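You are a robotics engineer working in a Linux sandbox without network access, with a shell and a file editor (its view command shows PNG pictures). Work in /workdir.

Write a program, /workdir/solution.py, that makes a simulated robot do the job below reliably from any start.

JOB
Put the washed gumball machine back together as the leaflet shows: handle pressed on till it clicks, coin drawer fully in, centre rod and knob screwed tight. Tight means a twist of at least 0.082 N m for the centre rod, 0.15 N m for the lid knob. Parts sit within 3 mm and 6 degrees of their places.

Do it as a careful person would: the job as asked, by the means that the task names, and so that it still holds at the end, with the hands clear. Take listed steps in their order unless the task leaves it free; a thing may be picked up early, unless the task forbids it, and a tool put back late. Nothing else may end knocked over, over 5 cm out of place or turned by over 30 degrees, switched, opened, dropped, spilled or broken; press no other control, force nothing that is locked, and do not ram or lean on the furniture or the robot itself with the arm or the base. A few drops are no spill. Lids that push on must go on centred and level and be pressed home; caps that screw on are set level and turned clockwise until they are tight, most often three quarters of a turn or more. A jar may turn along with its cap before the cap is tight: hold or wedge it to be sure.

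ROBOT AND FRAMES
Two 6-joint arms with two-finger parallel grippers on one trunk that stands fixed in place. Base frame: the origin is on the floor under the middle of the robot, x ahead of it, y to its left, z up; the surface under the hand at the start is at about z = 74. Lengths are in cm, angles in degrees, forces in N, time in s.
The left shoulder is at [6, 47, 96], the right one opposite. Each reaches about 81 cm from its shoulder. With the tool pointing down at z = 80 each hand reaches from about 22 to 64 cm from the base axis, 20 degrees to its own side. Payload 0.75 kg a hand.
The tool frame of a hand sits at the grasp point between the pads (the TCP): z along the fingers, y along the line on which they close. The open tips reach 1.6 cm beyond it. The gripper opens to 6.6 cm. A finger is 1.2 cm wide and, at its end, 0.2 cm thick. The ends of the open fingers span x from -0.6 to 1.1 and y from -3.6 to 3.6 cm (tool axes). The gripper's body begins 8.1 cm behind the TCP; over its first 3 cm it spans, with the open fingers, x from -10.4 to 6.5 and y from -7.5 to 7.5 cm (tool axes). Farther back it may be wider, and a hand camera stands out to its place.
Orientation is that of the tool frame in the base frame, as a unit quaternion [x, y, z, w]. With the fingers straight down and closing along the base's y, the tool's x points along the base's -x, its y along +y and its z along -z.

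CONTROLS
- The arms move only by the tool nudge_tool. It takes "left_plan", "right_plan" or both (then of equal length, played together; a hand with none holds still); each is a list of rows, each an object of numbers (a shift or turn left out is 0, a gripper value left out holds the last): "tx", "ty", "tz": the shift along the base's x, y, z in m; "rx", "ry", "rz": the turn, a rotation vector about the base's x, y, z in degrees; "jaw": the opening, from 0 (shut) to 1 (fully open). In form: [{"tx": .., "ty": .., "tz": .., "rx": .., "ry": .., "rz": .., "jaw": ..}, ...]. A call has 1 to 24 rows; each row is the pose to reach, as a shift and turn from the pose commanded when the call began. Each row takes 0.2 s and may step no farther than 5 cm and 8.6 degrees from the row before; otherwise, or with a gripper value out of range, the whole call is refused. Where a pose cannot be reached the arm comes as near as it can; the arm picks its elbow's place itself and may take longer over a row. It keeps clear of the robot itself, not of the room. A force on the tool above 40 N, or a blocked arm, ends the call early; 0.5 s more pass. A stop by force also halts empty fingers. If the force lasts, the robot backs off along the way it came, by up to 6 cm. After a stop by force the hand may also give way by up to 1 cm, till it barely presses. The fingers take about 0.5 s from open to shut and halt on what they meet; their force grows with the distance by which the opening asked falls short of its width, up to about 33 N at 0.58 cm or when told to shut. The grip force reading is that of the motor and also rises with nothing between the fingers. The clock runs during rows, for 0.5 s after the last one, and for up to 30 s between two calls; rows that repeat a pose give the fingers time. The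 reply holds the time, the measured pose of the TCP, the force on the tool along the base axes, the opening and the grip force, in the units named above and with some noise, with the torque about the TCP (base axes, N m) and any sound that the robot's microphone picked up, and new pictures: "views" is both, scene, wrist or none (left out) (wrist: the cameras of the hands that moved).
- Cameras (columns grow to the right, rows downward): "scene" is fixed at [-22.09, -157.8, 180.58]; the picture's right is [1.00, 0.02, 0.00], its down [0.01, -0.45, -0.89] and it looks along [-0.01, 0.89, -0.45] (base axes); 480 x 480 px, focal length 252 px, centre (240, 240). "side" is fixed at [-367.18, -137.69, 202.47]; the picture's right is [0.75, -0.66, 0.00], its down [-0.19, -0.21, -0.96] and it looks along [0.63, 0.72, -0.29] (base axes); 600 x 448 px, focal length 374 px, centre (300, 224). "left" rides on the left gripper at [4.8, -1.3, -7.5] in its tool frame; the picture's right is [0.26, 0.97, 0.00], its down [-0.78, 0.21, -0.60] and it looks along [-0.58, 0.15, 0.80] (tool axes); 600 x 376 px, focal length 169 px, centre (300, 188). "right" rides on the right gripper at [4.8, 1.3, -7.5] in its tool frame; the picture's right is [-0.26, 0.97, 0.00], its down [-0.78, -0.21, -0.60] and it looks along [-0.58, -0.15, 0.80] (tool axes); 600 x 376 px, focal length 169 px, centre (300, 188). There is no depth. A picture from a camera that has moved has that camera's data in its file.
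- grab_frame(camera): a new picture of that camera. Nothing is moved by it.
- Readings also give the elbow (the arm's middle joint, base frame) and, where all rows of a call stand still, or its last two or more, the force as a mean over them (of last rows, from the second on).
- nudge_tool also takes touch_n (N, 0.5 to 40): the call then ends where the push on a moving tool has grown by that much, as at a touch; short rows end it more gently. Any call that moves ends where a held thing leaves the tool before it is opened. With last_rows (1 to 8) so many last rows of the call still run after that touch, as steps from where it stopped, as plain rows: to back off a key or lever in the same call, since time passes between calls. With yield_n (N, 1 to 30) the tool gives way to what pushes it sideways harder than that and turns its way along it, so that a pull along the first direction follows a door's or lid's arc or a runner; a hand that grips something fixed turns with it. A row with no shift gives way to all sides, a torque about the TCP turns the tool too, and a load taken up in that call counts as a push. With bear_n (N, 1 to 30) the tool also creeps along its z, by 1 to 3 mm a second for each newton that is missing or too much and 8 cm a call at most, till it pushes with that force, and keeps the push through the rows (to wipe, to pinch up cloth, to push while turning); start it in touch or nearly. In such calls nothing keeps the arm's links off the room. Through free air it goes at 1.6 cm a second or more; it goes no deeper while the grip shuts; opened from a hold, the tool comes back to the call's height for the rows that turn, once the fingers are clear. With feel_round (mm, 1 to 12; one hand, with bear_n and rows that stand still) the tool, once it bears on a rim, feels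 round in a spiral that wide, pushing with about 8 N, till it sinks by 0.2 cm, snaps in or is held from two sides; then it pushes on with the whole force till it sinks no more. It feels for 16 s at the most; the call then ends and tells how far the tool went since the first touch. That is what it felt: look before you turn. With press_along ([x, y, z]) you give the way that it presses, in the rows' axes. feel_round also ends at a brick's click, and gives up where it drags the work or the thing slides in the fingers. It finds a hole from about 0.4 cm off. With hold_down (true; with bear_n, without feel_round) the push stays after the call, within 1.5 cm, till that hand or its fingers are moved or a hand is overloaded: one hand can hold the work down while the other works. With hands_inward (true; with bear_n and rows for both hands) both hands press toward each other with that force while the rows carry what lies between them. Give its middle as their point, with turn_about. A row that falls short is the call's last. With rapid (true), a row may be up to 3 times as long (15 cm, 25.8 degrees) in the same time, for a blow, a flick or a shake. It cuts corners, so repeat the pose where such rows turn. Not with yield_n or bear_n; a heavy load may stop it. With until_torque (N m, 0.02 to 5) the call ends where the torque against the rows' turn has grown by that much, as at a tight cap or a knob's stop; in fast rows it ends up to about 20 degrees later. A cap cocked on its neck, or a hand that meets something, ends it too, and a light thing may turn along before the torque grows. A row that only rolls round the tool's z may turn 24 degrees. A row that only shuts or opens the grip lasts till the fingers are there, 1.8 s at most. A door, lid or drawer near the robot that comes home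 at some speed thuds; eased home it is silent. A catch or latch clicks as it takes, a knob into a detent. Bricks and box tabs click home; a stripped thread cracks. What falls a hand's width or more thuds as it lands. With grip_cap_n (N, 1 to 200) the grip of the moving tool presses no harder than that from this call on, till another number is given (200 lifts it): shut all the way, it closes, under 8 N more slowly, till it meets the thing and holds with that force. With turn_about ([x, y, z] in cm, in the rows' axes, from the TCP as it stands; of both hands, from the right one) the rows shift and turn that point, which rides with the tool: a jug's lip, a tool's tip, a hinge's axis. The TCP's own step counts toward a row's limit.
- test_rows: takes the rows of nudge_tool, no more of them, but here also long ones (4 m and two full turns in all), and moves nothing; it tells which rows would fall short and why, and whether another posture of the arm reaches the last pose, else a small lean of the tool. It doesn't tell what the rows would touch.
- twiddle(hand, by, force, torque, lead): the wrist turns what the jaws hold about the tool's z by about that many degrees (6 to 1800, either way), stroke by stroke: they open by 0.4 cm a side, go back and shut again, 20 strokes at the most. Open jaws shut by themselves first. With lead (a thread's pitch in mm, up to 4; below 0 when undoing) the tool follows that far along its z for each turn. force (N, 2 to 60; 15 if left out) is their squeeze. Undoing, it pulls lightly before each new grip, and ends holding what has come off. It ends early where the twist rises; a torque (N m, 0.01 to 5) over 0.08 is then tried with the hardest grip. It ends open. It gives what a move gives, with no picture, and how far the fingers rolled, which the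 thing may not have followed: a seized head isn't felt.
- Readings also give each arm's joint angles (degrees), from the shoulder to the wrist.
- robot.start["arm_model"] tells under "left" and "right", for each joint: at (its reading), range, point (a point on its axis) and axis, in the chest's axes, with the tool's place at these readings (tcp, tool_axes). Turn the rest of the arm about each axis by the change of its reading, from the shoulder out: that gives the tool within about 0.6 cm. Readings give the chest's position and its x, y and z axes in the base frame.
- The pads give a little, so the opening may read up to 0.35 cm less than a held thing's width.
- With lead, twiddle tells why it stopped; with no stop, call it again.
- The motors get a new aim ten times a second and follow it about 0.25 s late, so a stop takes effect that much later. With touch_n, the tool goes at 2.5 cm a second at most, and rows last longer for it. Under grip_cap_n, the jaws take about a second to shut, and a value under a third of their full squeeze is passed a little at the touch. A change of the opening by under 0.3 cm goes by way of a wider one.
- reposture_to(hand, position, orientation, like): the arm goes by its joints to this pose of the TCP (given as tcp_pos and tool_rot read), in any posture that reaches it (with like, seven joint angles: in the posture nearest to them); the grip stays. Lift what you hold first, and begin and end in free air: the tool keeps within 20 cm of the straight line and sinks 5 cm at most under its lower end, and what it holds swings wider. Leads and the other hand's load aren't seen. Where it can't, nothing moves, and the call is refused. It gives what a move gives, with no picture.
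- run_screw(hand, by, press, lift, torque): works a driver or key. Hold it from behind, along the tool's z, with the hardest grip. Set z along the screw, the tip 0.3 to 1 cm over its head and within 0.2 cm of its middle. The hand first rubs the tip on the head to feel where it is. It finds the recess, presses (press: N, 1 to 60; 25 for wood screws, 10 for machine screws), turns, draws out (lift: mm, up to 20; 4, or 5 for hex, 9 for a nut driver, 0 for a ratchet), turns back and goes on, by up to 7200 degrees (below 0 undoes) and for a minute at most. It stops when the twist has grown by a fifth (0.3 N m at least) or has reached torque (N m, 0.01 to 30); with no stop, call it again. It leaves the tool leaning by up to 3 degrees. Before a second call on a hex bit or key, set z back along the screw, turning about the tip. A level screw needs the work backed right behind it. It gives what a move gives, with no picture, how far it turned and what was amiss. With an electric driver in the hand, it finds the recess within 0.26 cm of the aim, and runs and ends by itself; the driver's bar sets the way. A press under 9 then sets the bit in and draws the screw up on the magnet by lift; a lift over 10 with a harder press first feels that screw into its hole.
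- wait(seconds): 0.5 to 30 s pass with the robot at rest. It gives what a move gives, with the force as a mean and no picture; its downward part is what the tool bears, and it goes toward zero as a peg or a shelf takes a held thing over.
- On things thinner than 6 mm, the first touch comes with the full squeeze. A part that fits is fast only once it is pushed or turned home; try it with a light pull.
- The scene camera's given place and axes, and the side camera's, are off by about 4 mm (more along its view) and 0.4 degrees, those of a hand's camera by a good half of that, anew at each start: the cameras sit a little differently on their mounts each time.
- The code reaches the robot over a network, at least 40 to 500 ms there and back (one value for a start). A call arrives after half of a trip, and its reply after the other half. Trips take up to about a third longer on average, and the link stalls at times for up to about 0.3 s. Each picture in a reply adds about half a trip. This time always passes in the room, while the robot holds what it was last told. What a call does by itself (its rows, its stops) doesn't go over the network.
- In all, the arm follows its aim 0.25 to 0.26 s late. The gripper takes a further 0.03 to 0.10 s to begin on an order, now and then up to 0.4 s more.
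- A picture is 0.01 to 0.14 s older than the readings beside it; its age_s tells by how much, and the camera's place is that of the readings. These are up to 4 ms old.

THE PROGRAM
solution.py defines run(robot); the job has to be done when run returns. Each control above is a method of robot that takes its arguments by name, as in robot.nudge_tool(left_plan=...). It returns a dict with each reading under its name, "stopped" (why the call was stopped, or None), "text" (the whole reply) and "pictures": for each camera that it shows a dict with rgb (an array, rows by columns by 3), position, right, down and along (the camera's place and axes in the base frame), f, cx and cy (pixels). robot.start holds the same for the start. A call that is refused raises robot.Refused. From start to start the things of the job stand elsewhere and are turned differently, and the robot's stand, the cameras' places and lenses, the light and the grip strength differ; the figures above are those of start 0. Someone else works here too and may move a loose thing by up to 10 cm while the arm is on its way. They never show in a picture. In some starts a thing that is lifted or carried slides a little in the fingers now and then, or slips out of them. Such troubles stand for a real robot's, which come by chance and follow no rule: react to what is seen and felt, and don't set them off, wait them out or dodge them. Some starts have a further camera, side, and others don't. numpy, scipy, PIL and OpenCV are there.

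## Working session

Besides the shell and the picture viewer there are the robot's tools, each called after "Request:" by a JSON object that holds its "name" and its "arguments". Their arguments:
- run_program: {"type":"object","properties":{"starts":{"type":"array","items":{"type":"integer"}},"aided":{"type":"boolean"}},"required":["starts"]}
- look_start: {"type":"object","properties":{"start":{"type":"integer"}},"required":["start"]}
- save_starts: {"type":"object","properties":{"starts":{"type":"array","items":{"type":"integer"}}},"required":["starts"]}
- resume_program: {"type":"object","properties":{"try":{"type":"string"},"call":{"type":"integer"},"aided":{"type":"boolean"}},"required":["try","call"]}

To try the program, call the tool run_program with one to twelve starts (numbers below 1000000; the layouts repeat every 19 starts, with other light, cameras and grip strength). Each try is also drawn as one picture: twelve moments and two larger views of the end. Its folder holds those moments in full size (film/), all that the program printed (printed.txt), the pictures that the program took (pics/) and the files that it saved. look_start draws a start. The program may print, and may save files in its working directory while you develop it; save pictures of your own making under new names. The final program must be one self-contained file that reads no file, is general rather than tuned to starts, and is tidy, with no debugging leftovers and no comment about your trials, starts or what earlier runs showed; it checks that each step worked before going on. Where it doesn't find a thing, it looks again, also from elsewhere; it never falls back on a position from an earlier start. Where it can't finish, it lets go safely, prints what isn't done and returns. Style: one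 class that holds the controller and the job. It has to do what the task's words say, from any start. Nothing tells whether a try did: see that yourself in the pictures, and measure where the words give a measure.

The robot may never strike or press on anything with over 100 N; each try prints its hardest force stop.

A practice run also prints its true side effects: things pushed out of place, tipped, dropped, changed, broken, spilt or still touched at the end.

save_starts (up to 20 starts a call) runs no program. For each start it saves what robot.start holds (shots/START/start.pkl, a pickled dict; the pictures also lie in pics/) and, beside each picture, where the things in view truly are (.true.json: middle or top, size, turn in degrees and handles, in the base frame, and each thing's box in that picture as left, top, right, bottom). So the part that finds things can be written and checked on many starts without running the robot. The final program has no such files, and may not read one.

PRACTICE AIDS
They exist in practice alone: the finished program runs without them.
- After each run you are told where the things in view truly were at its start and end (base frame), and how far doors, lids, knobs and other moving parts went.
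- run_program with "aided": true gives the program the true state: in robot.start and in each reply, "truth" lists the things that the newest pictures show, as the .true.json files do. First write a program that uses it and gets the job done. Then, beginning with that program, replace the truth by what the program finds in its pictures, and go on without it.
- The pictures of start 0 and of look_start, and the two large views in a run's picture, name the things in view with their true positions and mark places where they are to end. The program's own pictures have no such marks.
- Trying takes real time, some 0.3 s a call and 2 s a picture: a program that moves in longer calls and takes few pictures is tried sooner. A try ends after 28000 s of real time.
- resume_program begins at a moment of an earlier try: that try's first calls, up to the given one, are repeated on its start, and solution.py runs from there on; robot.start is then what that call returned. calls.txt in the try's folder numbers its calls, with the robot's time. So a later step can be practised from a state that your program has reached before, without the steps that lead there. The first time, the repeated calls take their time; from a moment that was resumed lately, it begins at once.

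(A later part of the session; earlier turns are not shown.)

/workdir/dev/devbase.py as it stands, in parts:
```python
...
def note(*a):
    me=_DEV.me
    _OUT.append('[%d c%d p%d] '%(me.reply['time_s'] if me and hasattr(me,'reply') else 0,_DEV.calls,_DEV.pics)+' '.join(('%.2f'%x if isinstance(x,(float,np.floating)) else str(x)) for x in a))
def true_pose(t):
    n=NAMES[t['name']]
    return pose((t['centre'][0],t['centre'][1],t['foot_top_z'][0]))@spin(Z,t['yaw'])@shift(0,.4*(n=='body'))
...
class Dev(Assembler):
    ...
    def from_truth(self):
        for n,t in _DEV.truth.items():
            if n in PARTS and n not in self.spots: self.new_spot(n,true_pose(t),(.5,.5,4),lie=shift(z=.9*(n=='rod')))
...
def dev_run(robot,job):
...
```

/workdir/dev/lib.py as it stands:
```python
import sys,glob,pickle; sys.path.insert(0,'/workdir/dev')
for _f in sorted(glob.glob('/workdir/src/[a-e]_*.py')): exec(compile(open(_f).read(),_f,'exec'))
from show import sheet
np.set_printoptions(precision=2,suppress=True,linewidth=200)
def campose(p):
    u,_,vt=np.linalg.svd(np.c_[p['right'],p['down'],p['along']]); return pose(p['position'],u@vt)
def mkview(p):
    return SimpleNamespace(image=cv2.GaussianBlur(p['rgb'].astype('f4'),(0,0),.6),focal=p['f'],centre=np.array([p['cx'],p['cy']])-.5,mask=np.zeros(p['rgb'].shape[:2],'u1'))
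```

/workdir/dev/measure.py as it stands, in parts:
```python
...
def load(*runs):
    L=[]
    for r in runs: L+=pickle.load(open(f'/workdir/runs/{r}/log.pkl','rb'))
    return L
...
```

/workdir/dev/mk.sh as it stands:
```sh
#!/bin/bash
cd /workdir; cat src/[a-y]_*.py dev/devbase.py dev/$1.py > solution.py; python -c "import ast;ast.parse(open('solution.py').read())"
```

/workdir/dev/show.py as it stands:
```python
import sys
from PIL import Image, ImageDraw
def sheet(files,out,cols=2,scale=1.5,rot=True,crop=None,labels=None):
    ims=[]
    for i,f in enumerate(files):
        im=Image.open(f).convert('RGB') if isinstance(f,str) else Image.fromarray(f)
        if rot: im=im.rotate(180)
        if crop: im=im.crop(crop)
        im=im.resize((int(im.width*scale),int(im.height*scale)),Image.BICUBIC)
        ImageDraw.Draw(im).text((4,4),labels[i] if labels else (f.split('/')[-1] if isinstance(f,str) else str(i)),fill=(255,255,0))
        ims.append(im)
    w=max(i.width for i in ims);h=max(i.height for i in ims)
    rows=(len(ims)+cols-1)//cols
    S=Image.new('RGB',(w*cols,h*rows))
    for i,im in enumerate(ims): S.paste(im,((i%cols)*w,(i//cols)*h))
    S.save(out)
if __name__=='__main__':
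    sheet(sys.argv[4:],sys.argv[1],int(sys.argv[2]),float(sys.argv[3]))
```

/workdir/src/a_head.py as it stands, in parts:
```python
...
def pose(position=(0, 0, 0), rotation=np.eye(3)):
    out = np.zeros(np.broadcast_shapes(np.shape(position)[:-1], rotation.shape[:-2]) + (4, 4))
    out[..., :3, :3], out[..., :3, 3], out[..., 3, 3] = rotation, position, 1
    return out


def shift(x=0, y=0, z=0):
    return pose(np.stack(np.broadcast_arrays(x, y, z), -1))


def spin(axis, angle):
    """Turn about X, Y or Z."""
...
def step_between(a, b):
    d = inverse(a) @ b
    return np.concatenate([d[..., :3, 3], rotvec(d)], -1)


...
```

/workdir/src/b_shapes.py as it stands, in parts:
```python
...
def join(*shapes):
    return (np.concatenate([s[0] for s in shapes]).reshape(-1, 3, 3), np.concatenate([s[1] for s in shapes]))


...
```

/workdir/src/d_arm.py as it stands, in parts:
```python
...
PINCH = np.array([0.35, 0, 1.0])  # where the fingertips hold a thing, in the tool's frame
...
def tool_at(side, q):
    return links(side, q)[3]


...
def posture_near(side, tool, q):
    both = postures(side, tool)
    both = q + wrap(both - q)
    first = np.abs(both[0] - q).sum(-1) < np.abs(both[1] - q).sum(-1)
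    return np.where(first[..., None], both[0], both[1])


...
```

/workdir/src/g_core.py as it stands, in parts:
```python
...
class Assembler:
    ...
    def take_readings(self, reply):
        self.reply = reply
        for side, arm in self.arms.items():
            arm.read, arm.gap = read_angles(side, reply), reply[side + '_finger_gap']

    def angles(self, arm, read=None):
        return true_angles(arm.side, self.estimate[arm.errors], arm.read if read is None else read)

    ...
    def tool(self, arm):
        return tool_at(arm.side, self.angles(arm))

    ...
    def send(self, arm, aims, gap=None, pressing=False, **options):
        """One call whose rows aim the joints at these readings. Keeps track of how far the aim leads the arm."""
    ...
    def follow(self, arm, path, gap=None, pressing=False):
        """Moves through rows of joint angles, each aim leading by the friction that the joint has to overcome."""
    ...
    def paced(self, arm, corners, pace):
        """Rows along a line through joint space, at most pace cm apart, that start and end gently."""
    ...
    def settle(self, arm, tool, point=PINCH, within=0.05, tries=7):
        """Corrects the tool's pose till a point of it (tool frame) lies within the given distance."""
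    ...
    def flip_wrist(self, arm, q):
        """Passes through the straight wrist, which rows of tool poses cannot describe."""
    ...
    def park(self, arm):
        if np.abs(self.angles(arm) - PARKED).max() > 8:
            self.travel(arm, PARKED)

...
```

```bash
cd /workdir && export OMP_NUM_THREADS=1 && wc -l src/* && sed -i "s/NAMES\[t\['name'\]\]/NAMES.get(t['name'],t['name'])/g" dev/devbase.py && cut -c1-190 runs/008_start0/notes.txt
cat > dev/pics.py <<'E'
# python dev/pics.py RUN ids... : overlays of the fits
exec(open('/workdir/dev/lib.py').read())
def overlay(e,zoom=None,gamma=.7,size=(600,376),dots=True):
    im=(255*(cv2.imdecode(e['rgb'],1)/255.)**gamma).astype('u1'); W,H=size
    fits=e['fits'] if zoom in(None,'all') else [f for f in e['fits'] if f['name']==zoom][-1:]
    u=np.concatenate([f['uv'] for f in fits]+[np.zeros((0,2))])
    c,s=np.array([300,188.]),W/600
    if zoom and len(u)>3:
        c=(u.min(0)+u.max(0))/2; s=min(6,(np.array(size)/((u.max(0)-u.min(0))*1.1+16)).min())
    im=cv2.warpAffine(im,np.array([[s,0,W/2-s*c[0]],[0,s,H/2-s*c[1]]]),size,flags=cv2.INTER_CUBIC)
    for k,f in enumerate(e['fits'] if dots else []):
        for q in f['uv']: cv2.circle(im,tuple(np.round((np.array(size)/2+s*(q-c))*16).astype(int).tolist()),10 if s<1.5 else 14,[(0,255,255),(0,255,0),(255,0,255),(255,255,0)][k%4],-1,cv2.LINE_AA,4)
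    return im
def getlog(r): return pickle.load(open(glob.glob('/workdir/runs/'+r+'/log.pkl')[0],'rb'))
if __name__=='__main__':
    L=getlog(sys.argv[1])['log']; ids=[]; o=dict(zoom=None,cols=3,w=600,h=376,dots=1,gamma=.7)
    for a in sys.argv[2:]:
        if '=' in a: k,v=a.split('='); o[k]=v if k=='zoom' else eval(v)
        elif '-' in a[1:]: ids+=range(int(a.split('-')[0]),int(a.split('-')[1])+1)
        else: ids.append(int(a))
    ids=[i for i in ids if i<len(L)]
    sheet([overlay(L[i],o['zoom'],o['gamma'],(o['w'],o['h']),o['dots']) for i in ids],'/tmp/a.png',o['cols'],1,False,labels=['%d %s '%(i,L[i]['side'][0])+' '.join('%s %.2f'%(f['name'],f['score']) for f in L[i]['fits']) for i in ids])
E
python dev/pics.py 008_start0 0-13 zoom=all cols=5 w=340 h=300
```

```text
  109 src/a_head.py
  144 src/b_shapes.py
  132 src/c_parts.py
  125 src/d_arm.py
  140 src/e_vision.py
  373 src/g_core.py
 1023 total
[0 c0 p0]    fit other pic -1 score 0.85 worth 0.85 share 1.00 off [ 0.    0.08  0.27  0.01 -0.06  0.05] sd [0.3 0.3 0.3 0.2 0.2 0.2]
[0 c0 p0]    fit other pic -1 score 0.85 worth 0.84 share 1.00 off [ 0.12  0.13  0.06 -0.08  0.14 -0.01] sd [0.3 0.3 0.3 0.2 0.2 0.2]
[8 c2 p0] right 120 goal [50.28 36.26 68.19 -4.84 63.99  7.15] err [-0.27  0.35  0.09  1.08  0.62 -0.52]
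[8 c3 p1]    fit body pic 0 score 0.76 worth 0.76 share 0.68 off [ 0.64 -0.46 -0.13 -2.56 -2.72  3.23] sd [3.3 3.4 2.8 5.2 4.5 7.4]
[8 c3 p1] [-1.12 -0.31  0.17  3.52 -0.57  1.19  0.   -0.    0.03  0.   -0.    0.   -0.   -0.   -0.   -0.    0.01  0.02]
[12 c4 p1] right 120 goal [ 28.76  15.29 120.05  81.75  33.23 -59.73] err [-0.05 -0.32  0.2  -0.19 -0.43  0.67]
[12 c5 p2]    fit body pic 1 score 0.71 worth 0.71 share 0.76 off [-0.04  0.27 -0.05  0.2   0.41  0.58] sd [0.7 0.7 0.5 1.1 2.4 1.7]
[12 c5 p2] [-1.21 -0.65  0.71  3.64 -0.93  0.45  0.    0.03 -0.   -0.06 -0.24  0.    0.01  0.01 -0.01 -0.02  0.09  0.04]
[22 c7 p2] right 120 goal [  72.03   42.4    77.45  -52.13   68.19 -132.77] err [-0.78  0.4  -2.18  2.47  0.5  -4.27]
[22 c8 p3]    fit body pic 2 score 0.78 worth 0.77 share 0.47 off [ 0.12 -0.16 -0.03 -0.51  0.13 -0.24] sd [0.3 0.3 0.2 0.6 0.6 0.5]
[22 c8 p3] [-1.11 -0.71  0.46  3.52 -1.01  0.75  0.    0.04  0.05 -0.08 -0.17  0.   -0.01  0.03  0.02  0.02  0.04  0.05]
[27 c9 p3] right 120 goal [  42.67   37.2    67.65   13.43   66.24 -125.26] err [ 1.04  1.87 -2.4  -2.13  1.76  3.02]
[27 c10 p4]    fit body pic 3 score 0.78 worth 0.77 share 0.75 off [ 0.05 -0.06  0.06 -0.23 -0.07 -0.23] sd [0.2 0.2 0.1 0.4 0.4 0.3]
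[27 c10 p4] [-1.1  -0.71  0.46  3.56 -0.96  0.73  0.    0.04  0.03 -0.26 -0.22  0.    0.    0.03  0.01 -0.02 -0.   -0.  ]
[31 c11 p4] right 120 goal [  27.89   47.33   61.78   43.69   77.31 -119.45] err [ 0.05 -1.8   1.24 -0.42 -0.89  1.5 ]
[31 c12 p5]    fit body pic 4 score 0.70 worth 0.69 share 0.74 off [ 0.02  0.04  0.07  0.03 -0.06 -0.32] sd [0.1 0.1 0.1 0.4 0.3 0.3]
[31 c12 p5] [-1.09 -0.76  0.59  3.52 -0.89  0.82  0.    0.05 -0.02 -0.18 -0.14  0.    0.    0.02 -0.01 -0.07  0.01  0.  ]
[34 c13 p5] right 120 goal [  46.91   26.94   87.76    6.21   44.33 -119.14] err [-0.31  1.28 -0.92  0.87  0.86 -1.3 ]
[34 c14 p6]    fit body pic 5 score 0.75 worth 0.75 share 0.72 off [-0.01  0.    0.02 -0.02  0.04 -0.05] sd [0.1 0.1 0.1 0.3 0.3 0.3]
[34 c14 p6] [-1.09 -0.75  0.55  3.52 -0.89  0.83  0.    0.05 -0.01 -0.19 -0.16  0.    0.01  0.02 -0.01 -0.07  0.01 -0.  ]
[40 c15 p6] right 120 goal [ 72.22  44.64  73.27 -53.99  70.    26.41] err [ 0.4   0.87 -2.38 -0.44  3.47 -2.48]
[40 c16 p7]    fit body pic 6 score 0.68 worth 0.67 share 0.50 off [ 0.09  0.01 -0.02 -0.15 -0.27  0.25] sd [0.1 0.2 0.1 0.3 0.4 0.3]
[40 c16 p7] [-1.09 -0.71  0.29  3.54 -0.9   0.8   0.    0.04  0.08 -0.05 -0.25  0.   -0.01  0.02 -0.01 -0.05  0.02  0.03]
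[47 c23 p7] settle 7 [ 0.09  0.07  0.05 -0.02  0.32 -0.05]
[54 c30 p7] settle 7 [ 0.25  0.08  0.02 -0.    0.24  0.12]
[60 c37 p7] settle 7 [ 0.02 -0.1  -0.02 -0.07 -0.4   0.1 ]
[62 c39 p7] settle 2 [-0.02 -0.   -0.01  0.29  0.54 -0.2 ]
[68 c46 p7] settle 7 [-0.08 -0.24 -0.25  0.15  0.39  0.37]
[78 c48 p7] left 120 goal [ 59.24  37.59  70.65 -17.29  48.85  23.16] err [-0.1   0.74  0.67  0.32 -0.17 -0.35]
[78 c49 p8]    fit body pic 7 score 0.73 worth 0.73 share 0.43 off [ 0.07 -0.7   0.06 -0.78 -0.79  0.26] sd [3.  3.4 3.2 5.3 4.5 4.8]
[78 c49 p8] [-0.51 -0.26  0.08  0.74  0.99 -1.33  0.   -0.    0.01  0.    0.01  0.    0.    0.   -0.    0.01 -0.01 -0.  ]
[85 c51 p8] left 120 goal [  30.87   58.06   35.12   42.35   87.06 -106.36] err [-0.28  2.66 -0.96  0.35  0.61 -0.19]
[85 c52 p9]    fit body pic 8 score 0.62 worth 0.61 share 0.50 off [ 0.08 -0.37  0.03 -0.13  0.14  0.31] sd [0.4 0.4 0.4 1.3 1.  0.7]
[85 c52 p9] [-0.64  0.27 -0.37  0.73  1.33 -1.58  0.   -0.02 -0.04  0.33 -0.13  0.   -0.02 -0.   -0.04  0.02 -0.14 -0.05]
[95 c54 p9] left 120 goal [ 28.87  32.99 110.69 104.42  50.19  50.63] err [ 0.44 -2.18  0.14 -3.87 -2.53  4.11]
[95 c55 p10]    fit body pic 9 score 0.75 worth 0.73 share 0.48 off [ 0.   -0.33  0.09 -0.41 -0.08 -0.2 ] sd [0.4 0.3 0.4 0.6 0.5 0.5]
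[95 c55 p10] [-0.73 -0.12 -0.09  0.82  1.05 -1.69  0.    0.01 -0.03  0.34 -0.16  0.   -0.03  0.02 -0.03 -0.01 -0.19 -0.04]
[99 c56 p10] left 120 goal [39.9  36.83 80.01 41.69 45.15 89.61] err [-0.47 -0.49 -1.24  0.81  1.14 -1.3 ]
[99 c57 p11]    fit body pic 10 score 0.76 worth 0.75 share 0.51 off [ 0.11  0.04  0.05 -0.08 -0.19  0.26] sd [0.2 0.2 0.1 0.3 0.3 0.3]
[99 c57 p11] [-0.7  -0.01 -0.16  0.82  1.15 -1.7   0.    0.01 -0.04  0.4   0.01  0.   -0.03  0.02 -0.03 -0.05 -0.15 -0.03]
[103 c58 p11] left 120 goal [ 64.16  35.89  79.   -35.2   44.43 126.48] err [-0.42  0.52 -1.14  2.02  0.14 -4.07]
[103 c59 p12]    fit body pic 11 score 0.69 worth 0.68 share 0.52 off [ 0.12 -0.01  0.09  0.04 -0.54 -0.03] sd [0.1 0.1 0.1 0.3 0.3 0.3]
[103 c59 p12] [-0.74 -0.15  0.04  0.96  1.14 -1.72  0.    0.01 -0.06  0.7  -0.    0.   -0.04  0.01 -0.01 -0.05 -0.1   0.05]
[106 c60 p12] left 120 goal [ 70.01  39.73  77.99 -51.98  50.72 112.35] err [-0.51 -1.13  0.58  1.41 -0.77 -1.58]
[106 c61 p13]    fit body pic 12 score 0.66 worth 0.65 share 0.49 off [ 0.08  0.03 -0.05 -0.03 -0.07 -0.04] sd [0.1 0.1 0.1 0.3 0.3 0.3]
[106 c61 p13] [-0.72 -0.12 -0.11  0.94  1.11 -1.68  0.    0.01 -0.02  0.72  0.07  0.   -0.05  0.03 -0.02 -0.04 -0.08  0.08]
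[108 c62 p13] left 120 goal [ 70.    39.78  77.98 -52.03  50.67 112.4 ] err [-0.   -0.11  0.52 -0.16 -0.18 -0.44]
[108 c63 p14]    fit body pic 13 score 0.69 worth 0.68 share 0.46 off [ 0.06  0.01  0.02 -0.01 -0.28 -0.05] sd [0.1 0.1 0.1 0.3 0.3 0.3]
[108 c63 p14] [-0.73 -0.15 -0.13  0.95  1.09 -1.66  0.    0.01 -0.01  0.79  0.1   0.   -0.05  0.03 -0.01 -0.02 -0.07  0.1 ]
[115 c70 p14] settle 7 [-0.08  0.07  0.01  0.21 -0.21  0.03]
[121 c77 p14] settle 7 [-0.12  0.01  0.    0.42 -0.15 -0.07]
[122 c78 p14] settle 1 [-0.03 -0.03 -0.02 -0.05 -0.   -0.17]
[123 c80 p14] settle 2 [-0.    0.04  0.02 -0.18 -0.15  0.07]
[130 c87 p14] settle 7 [ 0.01  0.08  0.04 -0.59 -0.05  0.28]
[135 c88 p14] [np.float64(4.1), np.float64(4.1), np.float64(0.9), np.float64(2.7), np.float64(3.1), np.float64(0.8), np.float64(3.8), np.float64(2.4), np.float64(2.7), np.float64(3.8), np.fl
[135 c88 p14] [73.84 44.1  -4.16 -7.64]
[135 c88 p14]    truth body [43.9, -4.8, 78.5] yaw -8.00 tilt 0 [74.0, 83.0]
[135 c88 p14] real 92.20 cpu 15.95
```

View /tmp/a.png

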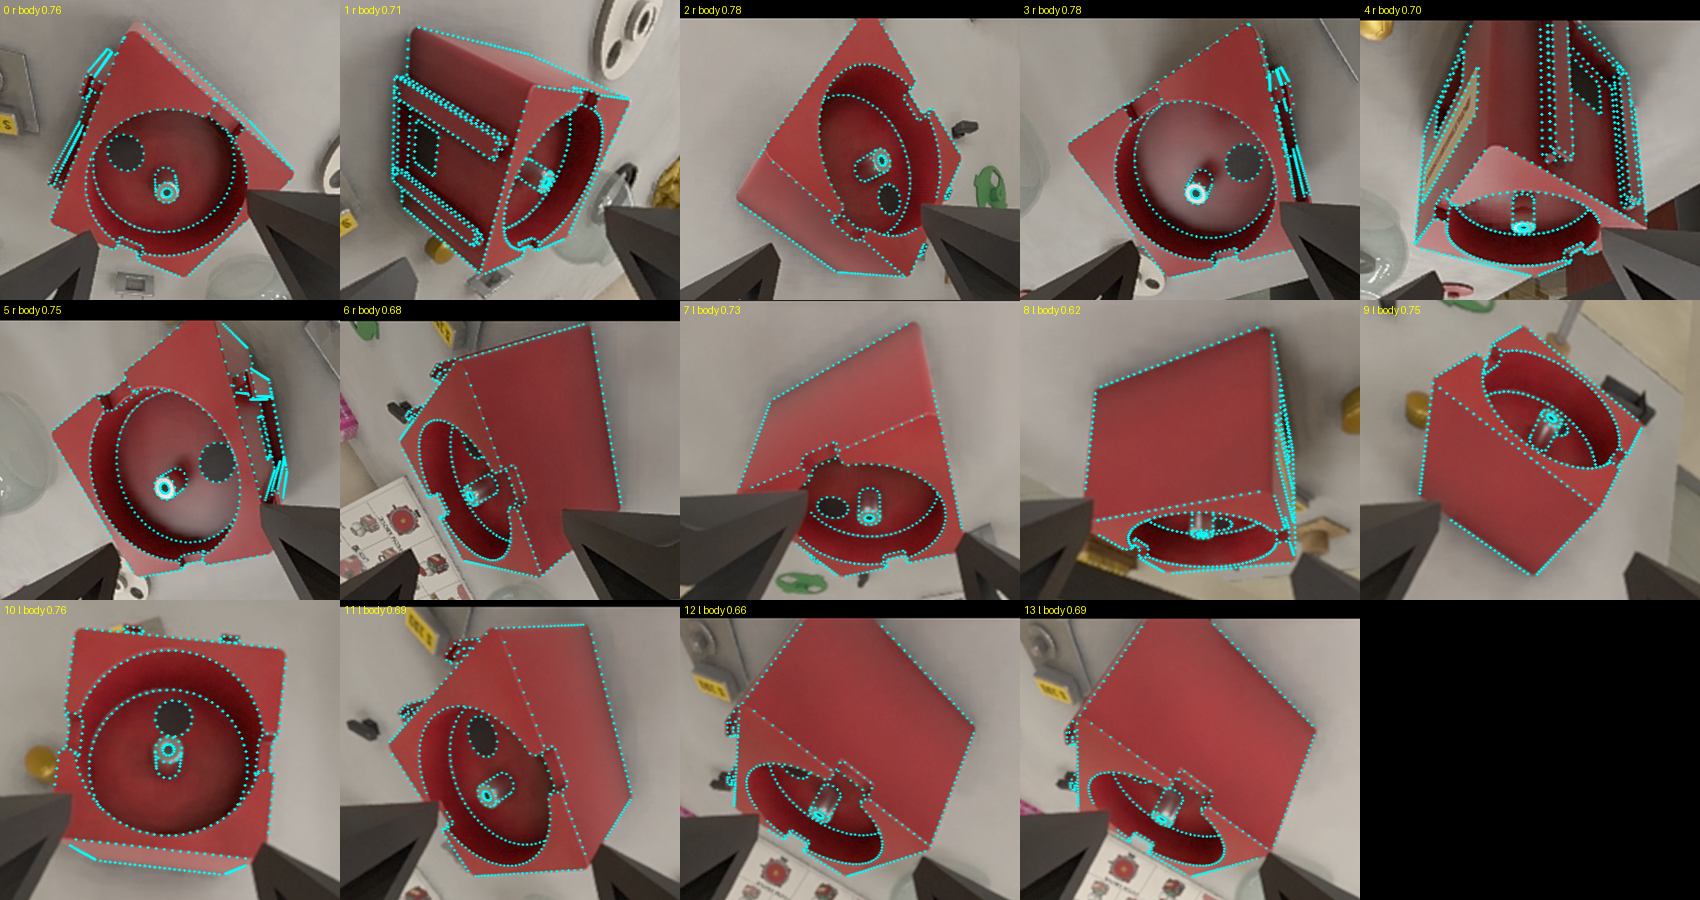

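```bash
cd /workdir && export OMP_NUM_THREADS=1 && cat > dev/x2.py <<'E'
def job(me):
    me.backdrop=shift(82,0,74)@spin(Y,25)
    me.from_truth(); arm,L=me.arms['right'],me.arms['left']
    me.park(L)
    A=np.array([40,15,75,0,80,0.]); 
    me.flip_wrist(arm,A); C=[tool_at('right',A)]; send=me.send; rec=[]
    def spy(arm,aims,*a,**k):
        o=tool_at('right',arm.read+arm.lead); e=tool_at('right',aims[-1]); c=C[0]; t0=me.reply['time_s']; before=arm.read
        C[0]=pose(c[:3,3]+e[:3,3]-o[:3,3],e[:3,:3]@o[:3,:3].T@c[:3,:3])
        send(arm,aims,*a,**k); cq=posture_near('right',C[0],arm.read)
        note(len(aims),'dt',me.reply['time_s']-t0,'mine-read',aims[-1]-arm.read,'cmd-read',cq-arm.read,'went',arm.read-before); rec.append((cq,arm.read))
    me.send=spy
    for q in ([60,20,70,-40,70,-100],[30,10,85,40,60,90],[50,20,70,0,80,0],[40,15,75,0,80,0]):
        me.follow(arm,me.paced(arm,np.array([me.angles(arm),q]),3.5))
        r=arm.read; me.take_readings(me.robot.wait(seconds=1)); note('   after wait',arm.read-r)
    for k in range(3):
        T=me.tool(arm)@pose(me.random.normal(size=3)*.4); c=_DEV.calls
        me.settle(arm,T); note('settle',_DEV.calls-c,step_between(me.tool(arm)@pose(PINCH),T@pose(PINCH)))
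    for k in range(6): me.send(arm,(arm.read+arm.lead)[None],pressing=True)
def run(robot): dev_run(robot,job)
E
dev/mk.sh x2
```

```text
(no output)
```

Request:
{"name": "run_program", "arguments": {"starts": [0], "aided": true}}

```text
start 0: the program crashed; ended at 59 s after 37 calls; force stops 0; side effects: none; picture: runs/009_start0/film.png
truly, at the start (base frame, cm): gumball machine body middle [43.9, -4.8, 78.5], turned -8.0 degrees; coin drawer middle [36.2, -29.2, 75.3], turned -167.0 degrees; gumball chute middle [62.3, 0.1, 75.7], turned 102.0 degrees; coin plate middle [45.8, -16.7, 74.8], turned -74.0 degrees; dispensing wheel middle [36.5, 14.1, 75.0], turned -152.0 degrees; baffle plate middle [61.0, -30.3, 74.7], turned 98.0 degrees; globe ring middle [58.9, 29.9, 74.8], turned 136.0 degrees; gumball globe middle [55.9, 14.1, 79.0], turned 1.0 degrees; globe lid middle [37.7, 40.3, 75.1], turned 162.0 degrees; turning handle middle [62.7, -18.0, 75.2], turned 129.0 degrees; centre rod middle [47.3, -26.9, 81.9], turned -68.0 degrees; rod rest middle [47.3, -26.9, 75.5], turned -68.0 degrees
truly, at the end (base frame, cm): gumball machine body middle [43.9, -4.8, 78.5], turned -8.0 degrees; coin drawer middle [36.2, -29.2, 75.3], turned -167.0 degrees; gumball chute middle [62.3, 0.1, 75.7], turned 102.0 degrees; coin plate middle [45.8, -16.7, 74.8], turned -74.0 degrees; dispensing wheel middle [36.5, 14.1, 75.0], turned -152.0 degrees; baffle plate middle [61.0, -30.3, 74.7], turned 98.0 degrees; globe ring middle [58.9, 29.9, 74.8], turned 136.0 degrees; gumball globe middle [55.9, 14.1, 79.0], turned 1.0 degrees; globe lid middle [37.7, 40.3, 75.1], turned 162.0 degrees; turning handle middle [62.7, -18.0, 75.2],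 turned 129.0 degrees; centre rod middle [47.3, -26.9, 81.9], turned -68.0 degrees; lid knob middle [53.7, -7.2, 74.9], turned 40.0 degrees; rod rest middle [47.3, -26.9, 75.5], turned -68.0 degrees
Traceback (most recent call last):
  File "solution.py", line 1101, in run
    def run(robot): dev_run(robot,job)
                    ~~~~~~~^^^^^^^^^^^
  File "solution.py", line 1081, in dev_run
    pickle.dump(dict(log=_LOG,state=me and {k:v for k,v in me.__dict__.items() if k not in('robot','machine','reply','survey')}),open('log.pkl','wb'))
    ~~~~~~~~~~~^^^^^^^^^^^^^^^^^^^^^^^^^^^^^^^^^^^^^^^^^^^^^^^^^^^^^^^^^^^^^^^^^^^^^^^^^^^^^^^^^^^^^^^^^^^^^^^^^^^^^^^^^^^^^^^^^^^^^^^^^^^^^^^^^^^^^^^
AttributeError: Can't get local object 'job.<locals>.spy'
```

```bash
cd /workdir && tail -n +3 runs/009_start0/notes.txt | cut -c1-200
```

```text
[11 c3 p0] 23 dt 5.40 mine-read [ 0.36 -0.44 -0.29 -0.66 -0.4   0.57] cmd-read [ 0.22 -0.42 -0.37 -0.5  -0.42  0.02] went [  19.52    5.98   -4.91  -39.32  -10.29 -101.29]
[13 c4 p0]    after wait [ 0.02  0.02 -0.02 -0.11 -0.11 -0.08]
[18 c5 p0] 21 dt 4.80 mine-read [-0.22 -2.59  0.28  0.4  -0.64  0.61] cmd-read [-0.26 -2.45 -0.01  0.45 -0.27  0.36] went [-15.02  -3.91   7.82  40.05  -4.72  96.2 ]
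[23 c6 p0] 21 dt 5.00 mine-read [-1.01 -2.18  3.91  4.54 -3.08 -4.91] cmd-read [-0.22 -2.44  0.07  0.47 -0.35  0.29] went [-13.91  -5.97   3.84  35.1   -2.49  99.6 ]
[24 c7 p0]    after wait [-0.03 -0.13  0.19  0.1  -0.07  0.2 ]
[29 c8 p0] 22 dt 5.10 mine-read [ 0.77 -0.5   3.05 -1.82 -4.35  1.26] cmd-read [ 0.19 -0.09 -0.94 -0.14  0.16 -0.19] went [ 18.53  10.06 -15.17 -33.98  21.94 -96.61]
[31 c9 p0]    after wait [ 0.01  0.07 -0.19  0.    0.1  -0.12]
[33 c10 p0] 5 dt 1.80 mine-read [-0.29 -2.65  0.86 -0.19 -0.42  0.39] cmd-read [-0.17 -2.38 -0.16 -0.23 -0.14  0.25] went [-9.23 -4.53  8.22 -1.63 -4.64  1.23]
[35 c11 p0]    after wait [-0.02 -0.05  0.06 -0.06 -0.02 -0.01]
[36 c12 p0] 1 dt 1.00 mine-read [-0.19 -0.85  1.04  0.06 -0.86 -0.48] cmd-read [-0.21 -2.42  0.46  0.04 -0.7  -0.35] went [-0.56  0.05  0.38 -0.03 -0.57 -0.2 ]
[37 c13 p0] 1 dt 1.00 mine-read [-0.18 -0.75  0.04  0.21 -0.08 -0.07] cmd-read [-0.26 -2.38  0.1   0.2  -0.49 -0.31] went [-0.02 -0.05  0.93 -0.01 -0.72 -0.44]
[37 c14 p0] 1 dt 0.90 mine-read [-0.03 -0.74 -0.57  0.08  0.15  0.13] cmd-read [-0.15 -2.33 -0.95  0.16 -0.03 -0.05] went [-0.16 -0.01 -0.14  0.15  0.26 -0.25]
[38 c15 p0] 1 dt 0.90 mine-read [ 0.22 -0.69 -0.27  0.11 -0.19  0.33] cmd-read [ 0.11 -2.27 -0.78  0.18 -0.54  0.17] went [ 0.02 -0.05 -0.28 -0.03 -0.28 -0.01]
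[39 c16 p0] 1 dt 0.90 mine-read [ 0.23 -0.67  0.25  0.02  0.05  0.34] cmd-read [ 0.2  -2.3  -0.07  0.09 -0.17  0.39] went [-0.01 -0.01  0.39  0.09 -0.12 -0.01]
[40 c17 p0] 1 dt 0.90 mine-read [ 0.14 -0.64 -0.4  -0.12  0.39 -0.27] cmd-read [ 0.2  -2.22 -0.93 -0.06  0.17  0.  ] went [ 0.09 -0.04 -0.16 -0.06  0.02  0.6 ]
[41 c18 p0] 1 dt 0.90 mine-read [ 0.11 -0.59  0.54 -0.1  -0.15 -0.28] cmd-read [ 0.16 -2.22  0.04 -0.03 -0.28 -0.17] went [ 0.03 -0.04 -0.04 -0.06  0.48 -0.14]
[41 c18 p0] settle 7 [-0.11 -0.    0.1  -0.04  0.03 -0.18]
[42 c19 p0] 1 dt 1.10 mine-read [ 0.08 -0.6   0.68  0.01 -0.58  0.05] cmd-read [ 0.15 -2.24  0.32  0.05 -0.72  0.01] went [ 0.43  0.01  0.2  -0.15 -0.38  0.42]
[43 c20 p0] 1 dt 0.90 mine-read [-0.05 -0.56  0.46  0.29 -0.22 -0.01] cmd-read [-0.04 -2.21  0.37  0.33 -0.65 -0.12] went [ 0.03 -0.04  0.2  -0.09 -0.35  0.13]
[44 c21 p0] 1 dt 0.90 mine-read [-0.07 -0.52  0.16 -0.23  0.08 -0.15] cmd-read [-0.06 -2.17  0.12 -0.01 -0.27 -0.25] went [-0.13 -0.04  0.36  0.5  -0.38 -0.1 ]
[45 c22 p0] 1 dt 0.90 mine-read [ 0.16 -0.5  -0.63 -0.18  0.6   0.13] cmd-read [ 0.16 -2.11 -0.98 -0.07  0.26 -0.02] went [-0.01 -0.02  0.02 -0.23 -0.02 -0.32]
[46 c23 p0] 1 dt 0.90 mine-read [ 0.2  -0.46 -0.56 -0.19  0.52  0.34] cmd-read [ 0.22 -2.06 -1.13 -0.15  0.48  0.2 ] went [-0.01 -0.04 -0.04 -0.    0.04 -0.  ]
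[47 c24 p0] 1 dt 0.80 mine-read [ 0.2  -0.45  0.13 -0.1  -0.26  0.34] cmd-read [ 0.29 -2.05 -0.59 -0.14 -0.08  0.42] went [ 0.   -0.01 -0.63 -0.09  0.72  0.01]
[48 c25 p0] 1 dt 1.00 mine-read [ 0.12 -0.42  0.6  -0.11 -0.34  0.25] cmd-read [ 0.28 -2.06 -0.07 -0.15 -0.16  0.56] went [ 0.09 -0.03  0.38  0.   -0.53  0.1 ]
[48 c25 p0] settle 7 [ 0.06 -0.01  0.12  0.01  0.57  0.17]
[48 c26 p0] 1 dt 0.90 mine-read [ 0.22 -0.6   0.32 -0.07  0.34  0.13] cmd-read [ 0.39 -2.18 -0.3  -0.13  0.55  0.58] went [ 0.49 -1.43  0.9  -0.09  0.5   0.5 ]
[49 c27 p0] 1 dt 0.90 mine-read [-0.07 -0.79  0.64  0.01 -0.76 -0.09] cmd-read [ 0.18 -2.17 -0.05 -0.06 -0.53  0.37] went [ 0.32 -0.01 -0.01 -0.07  0.12  0.31]
[50 c28 p0] 1 dt 0.90 mine-read [-0.38 -0.77  0.65  0.18 -0.51 -0.47] cmd-read [-0.13 -2.17  0.19  0.12 -0.75 -0.  ] went [ 0.04 -0.01  0.01 -0.02 -0.27  0.18]
[51 c29 p0] 1 dt 0.90 mine-read [-0.18 -0.76  0.63  0.17 -0.21 -0.41] cmd-read [-0.17 -2.17  0.41  0.18 -0.67 -0.3 ] went [-0.19 -0.01  0.04 -0.01 -0.33 -0.03]
[52 c30 p0] 1 dt 0.90 mine-read [-0.09 -0.72  0.13  0.1   0.37  0.03] cmd-read [-0.13 -2.14  0.12  0.17  0.02 -0.15] went [-0.09 -0.04  0.51  0.08 -0.08 -0.44]
[53 c31 p0] 1 dt 0.90 mine-read [ 0.08 -0.68 -0.42  0.01  0.26  0.22] cmd-read [ 0.05 -2.05 -0.75  0.07 -0.03  0.04] went [-0.02 -0.04 -0.22  0.09  0.11 -0.01]
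[53 c31 p0] settle 6 [-0.02  0.02  0.04  0.07  0.26  0.04]
[54 c32 p0] 1 dt 0.90 mine-read [ 0.09 -0.71 -0.27  0.01  0.19  0.12] cmd-read [ 0.06 -2.08 -0.61  0.08 -0.1   0.04] went [-0.01  0.03 -0.14 -0.    0.07 -0.  ]
[55 c33 p0] 1 dt 1.00 mine-read [ 0.13 -0.63 -0.29 -0.04  0.25  0.14] cmd-read [ 0.09 -2.   -0.62  0.02 -0.05  0.06] went [-0.03 -0.08  0.01  0.06 -0.06 -0.01]
[56 c34 p0] 1 dt 0.80 mine-read [ 0.14 -0.6  -0.23 -0.04  0.18  0.14] cmd-read [ 0.11 -1.97 -0.56  0.03 -0.11  0.06] went [-0.01 -0.03 -0.06 -0.01  0.06 -0.01]
[57 c35 p0] 1 dt 1.00 mine-read [ 0.15 -0.57 -0.19 -0.04  0.17  0.15] cmd-read [ 0.11 -1.94 -0.52  0.03 -0.12  0.07] went [-0.01 -0.03 -0.04 -0.    0.01 -0.  ]
[57 c36 p0] 1 dt 0.80 mine-read [ 0.11 -0.57 -0.16 -0.04  0.19  0.13] cmd-read [ 0.07 -1.94 -0.49  0.03 -0.1   0.05] went [ 0.04  0.   -0.03 -0.   -0.02  0.01]
[58 c37 p0] 1 dt 0.90 mine-read [ 0.11 -0.54 -0.13 -0.04  0.17  0.13] cmd-read [ 0.07 -1.92 -0.46  0.03 -0.12  0.05] went [-0.   -0.03 -0.02  0.    0.02 -0.  ]
[58 c37 p0] real 35.25 cpu 2.34
```

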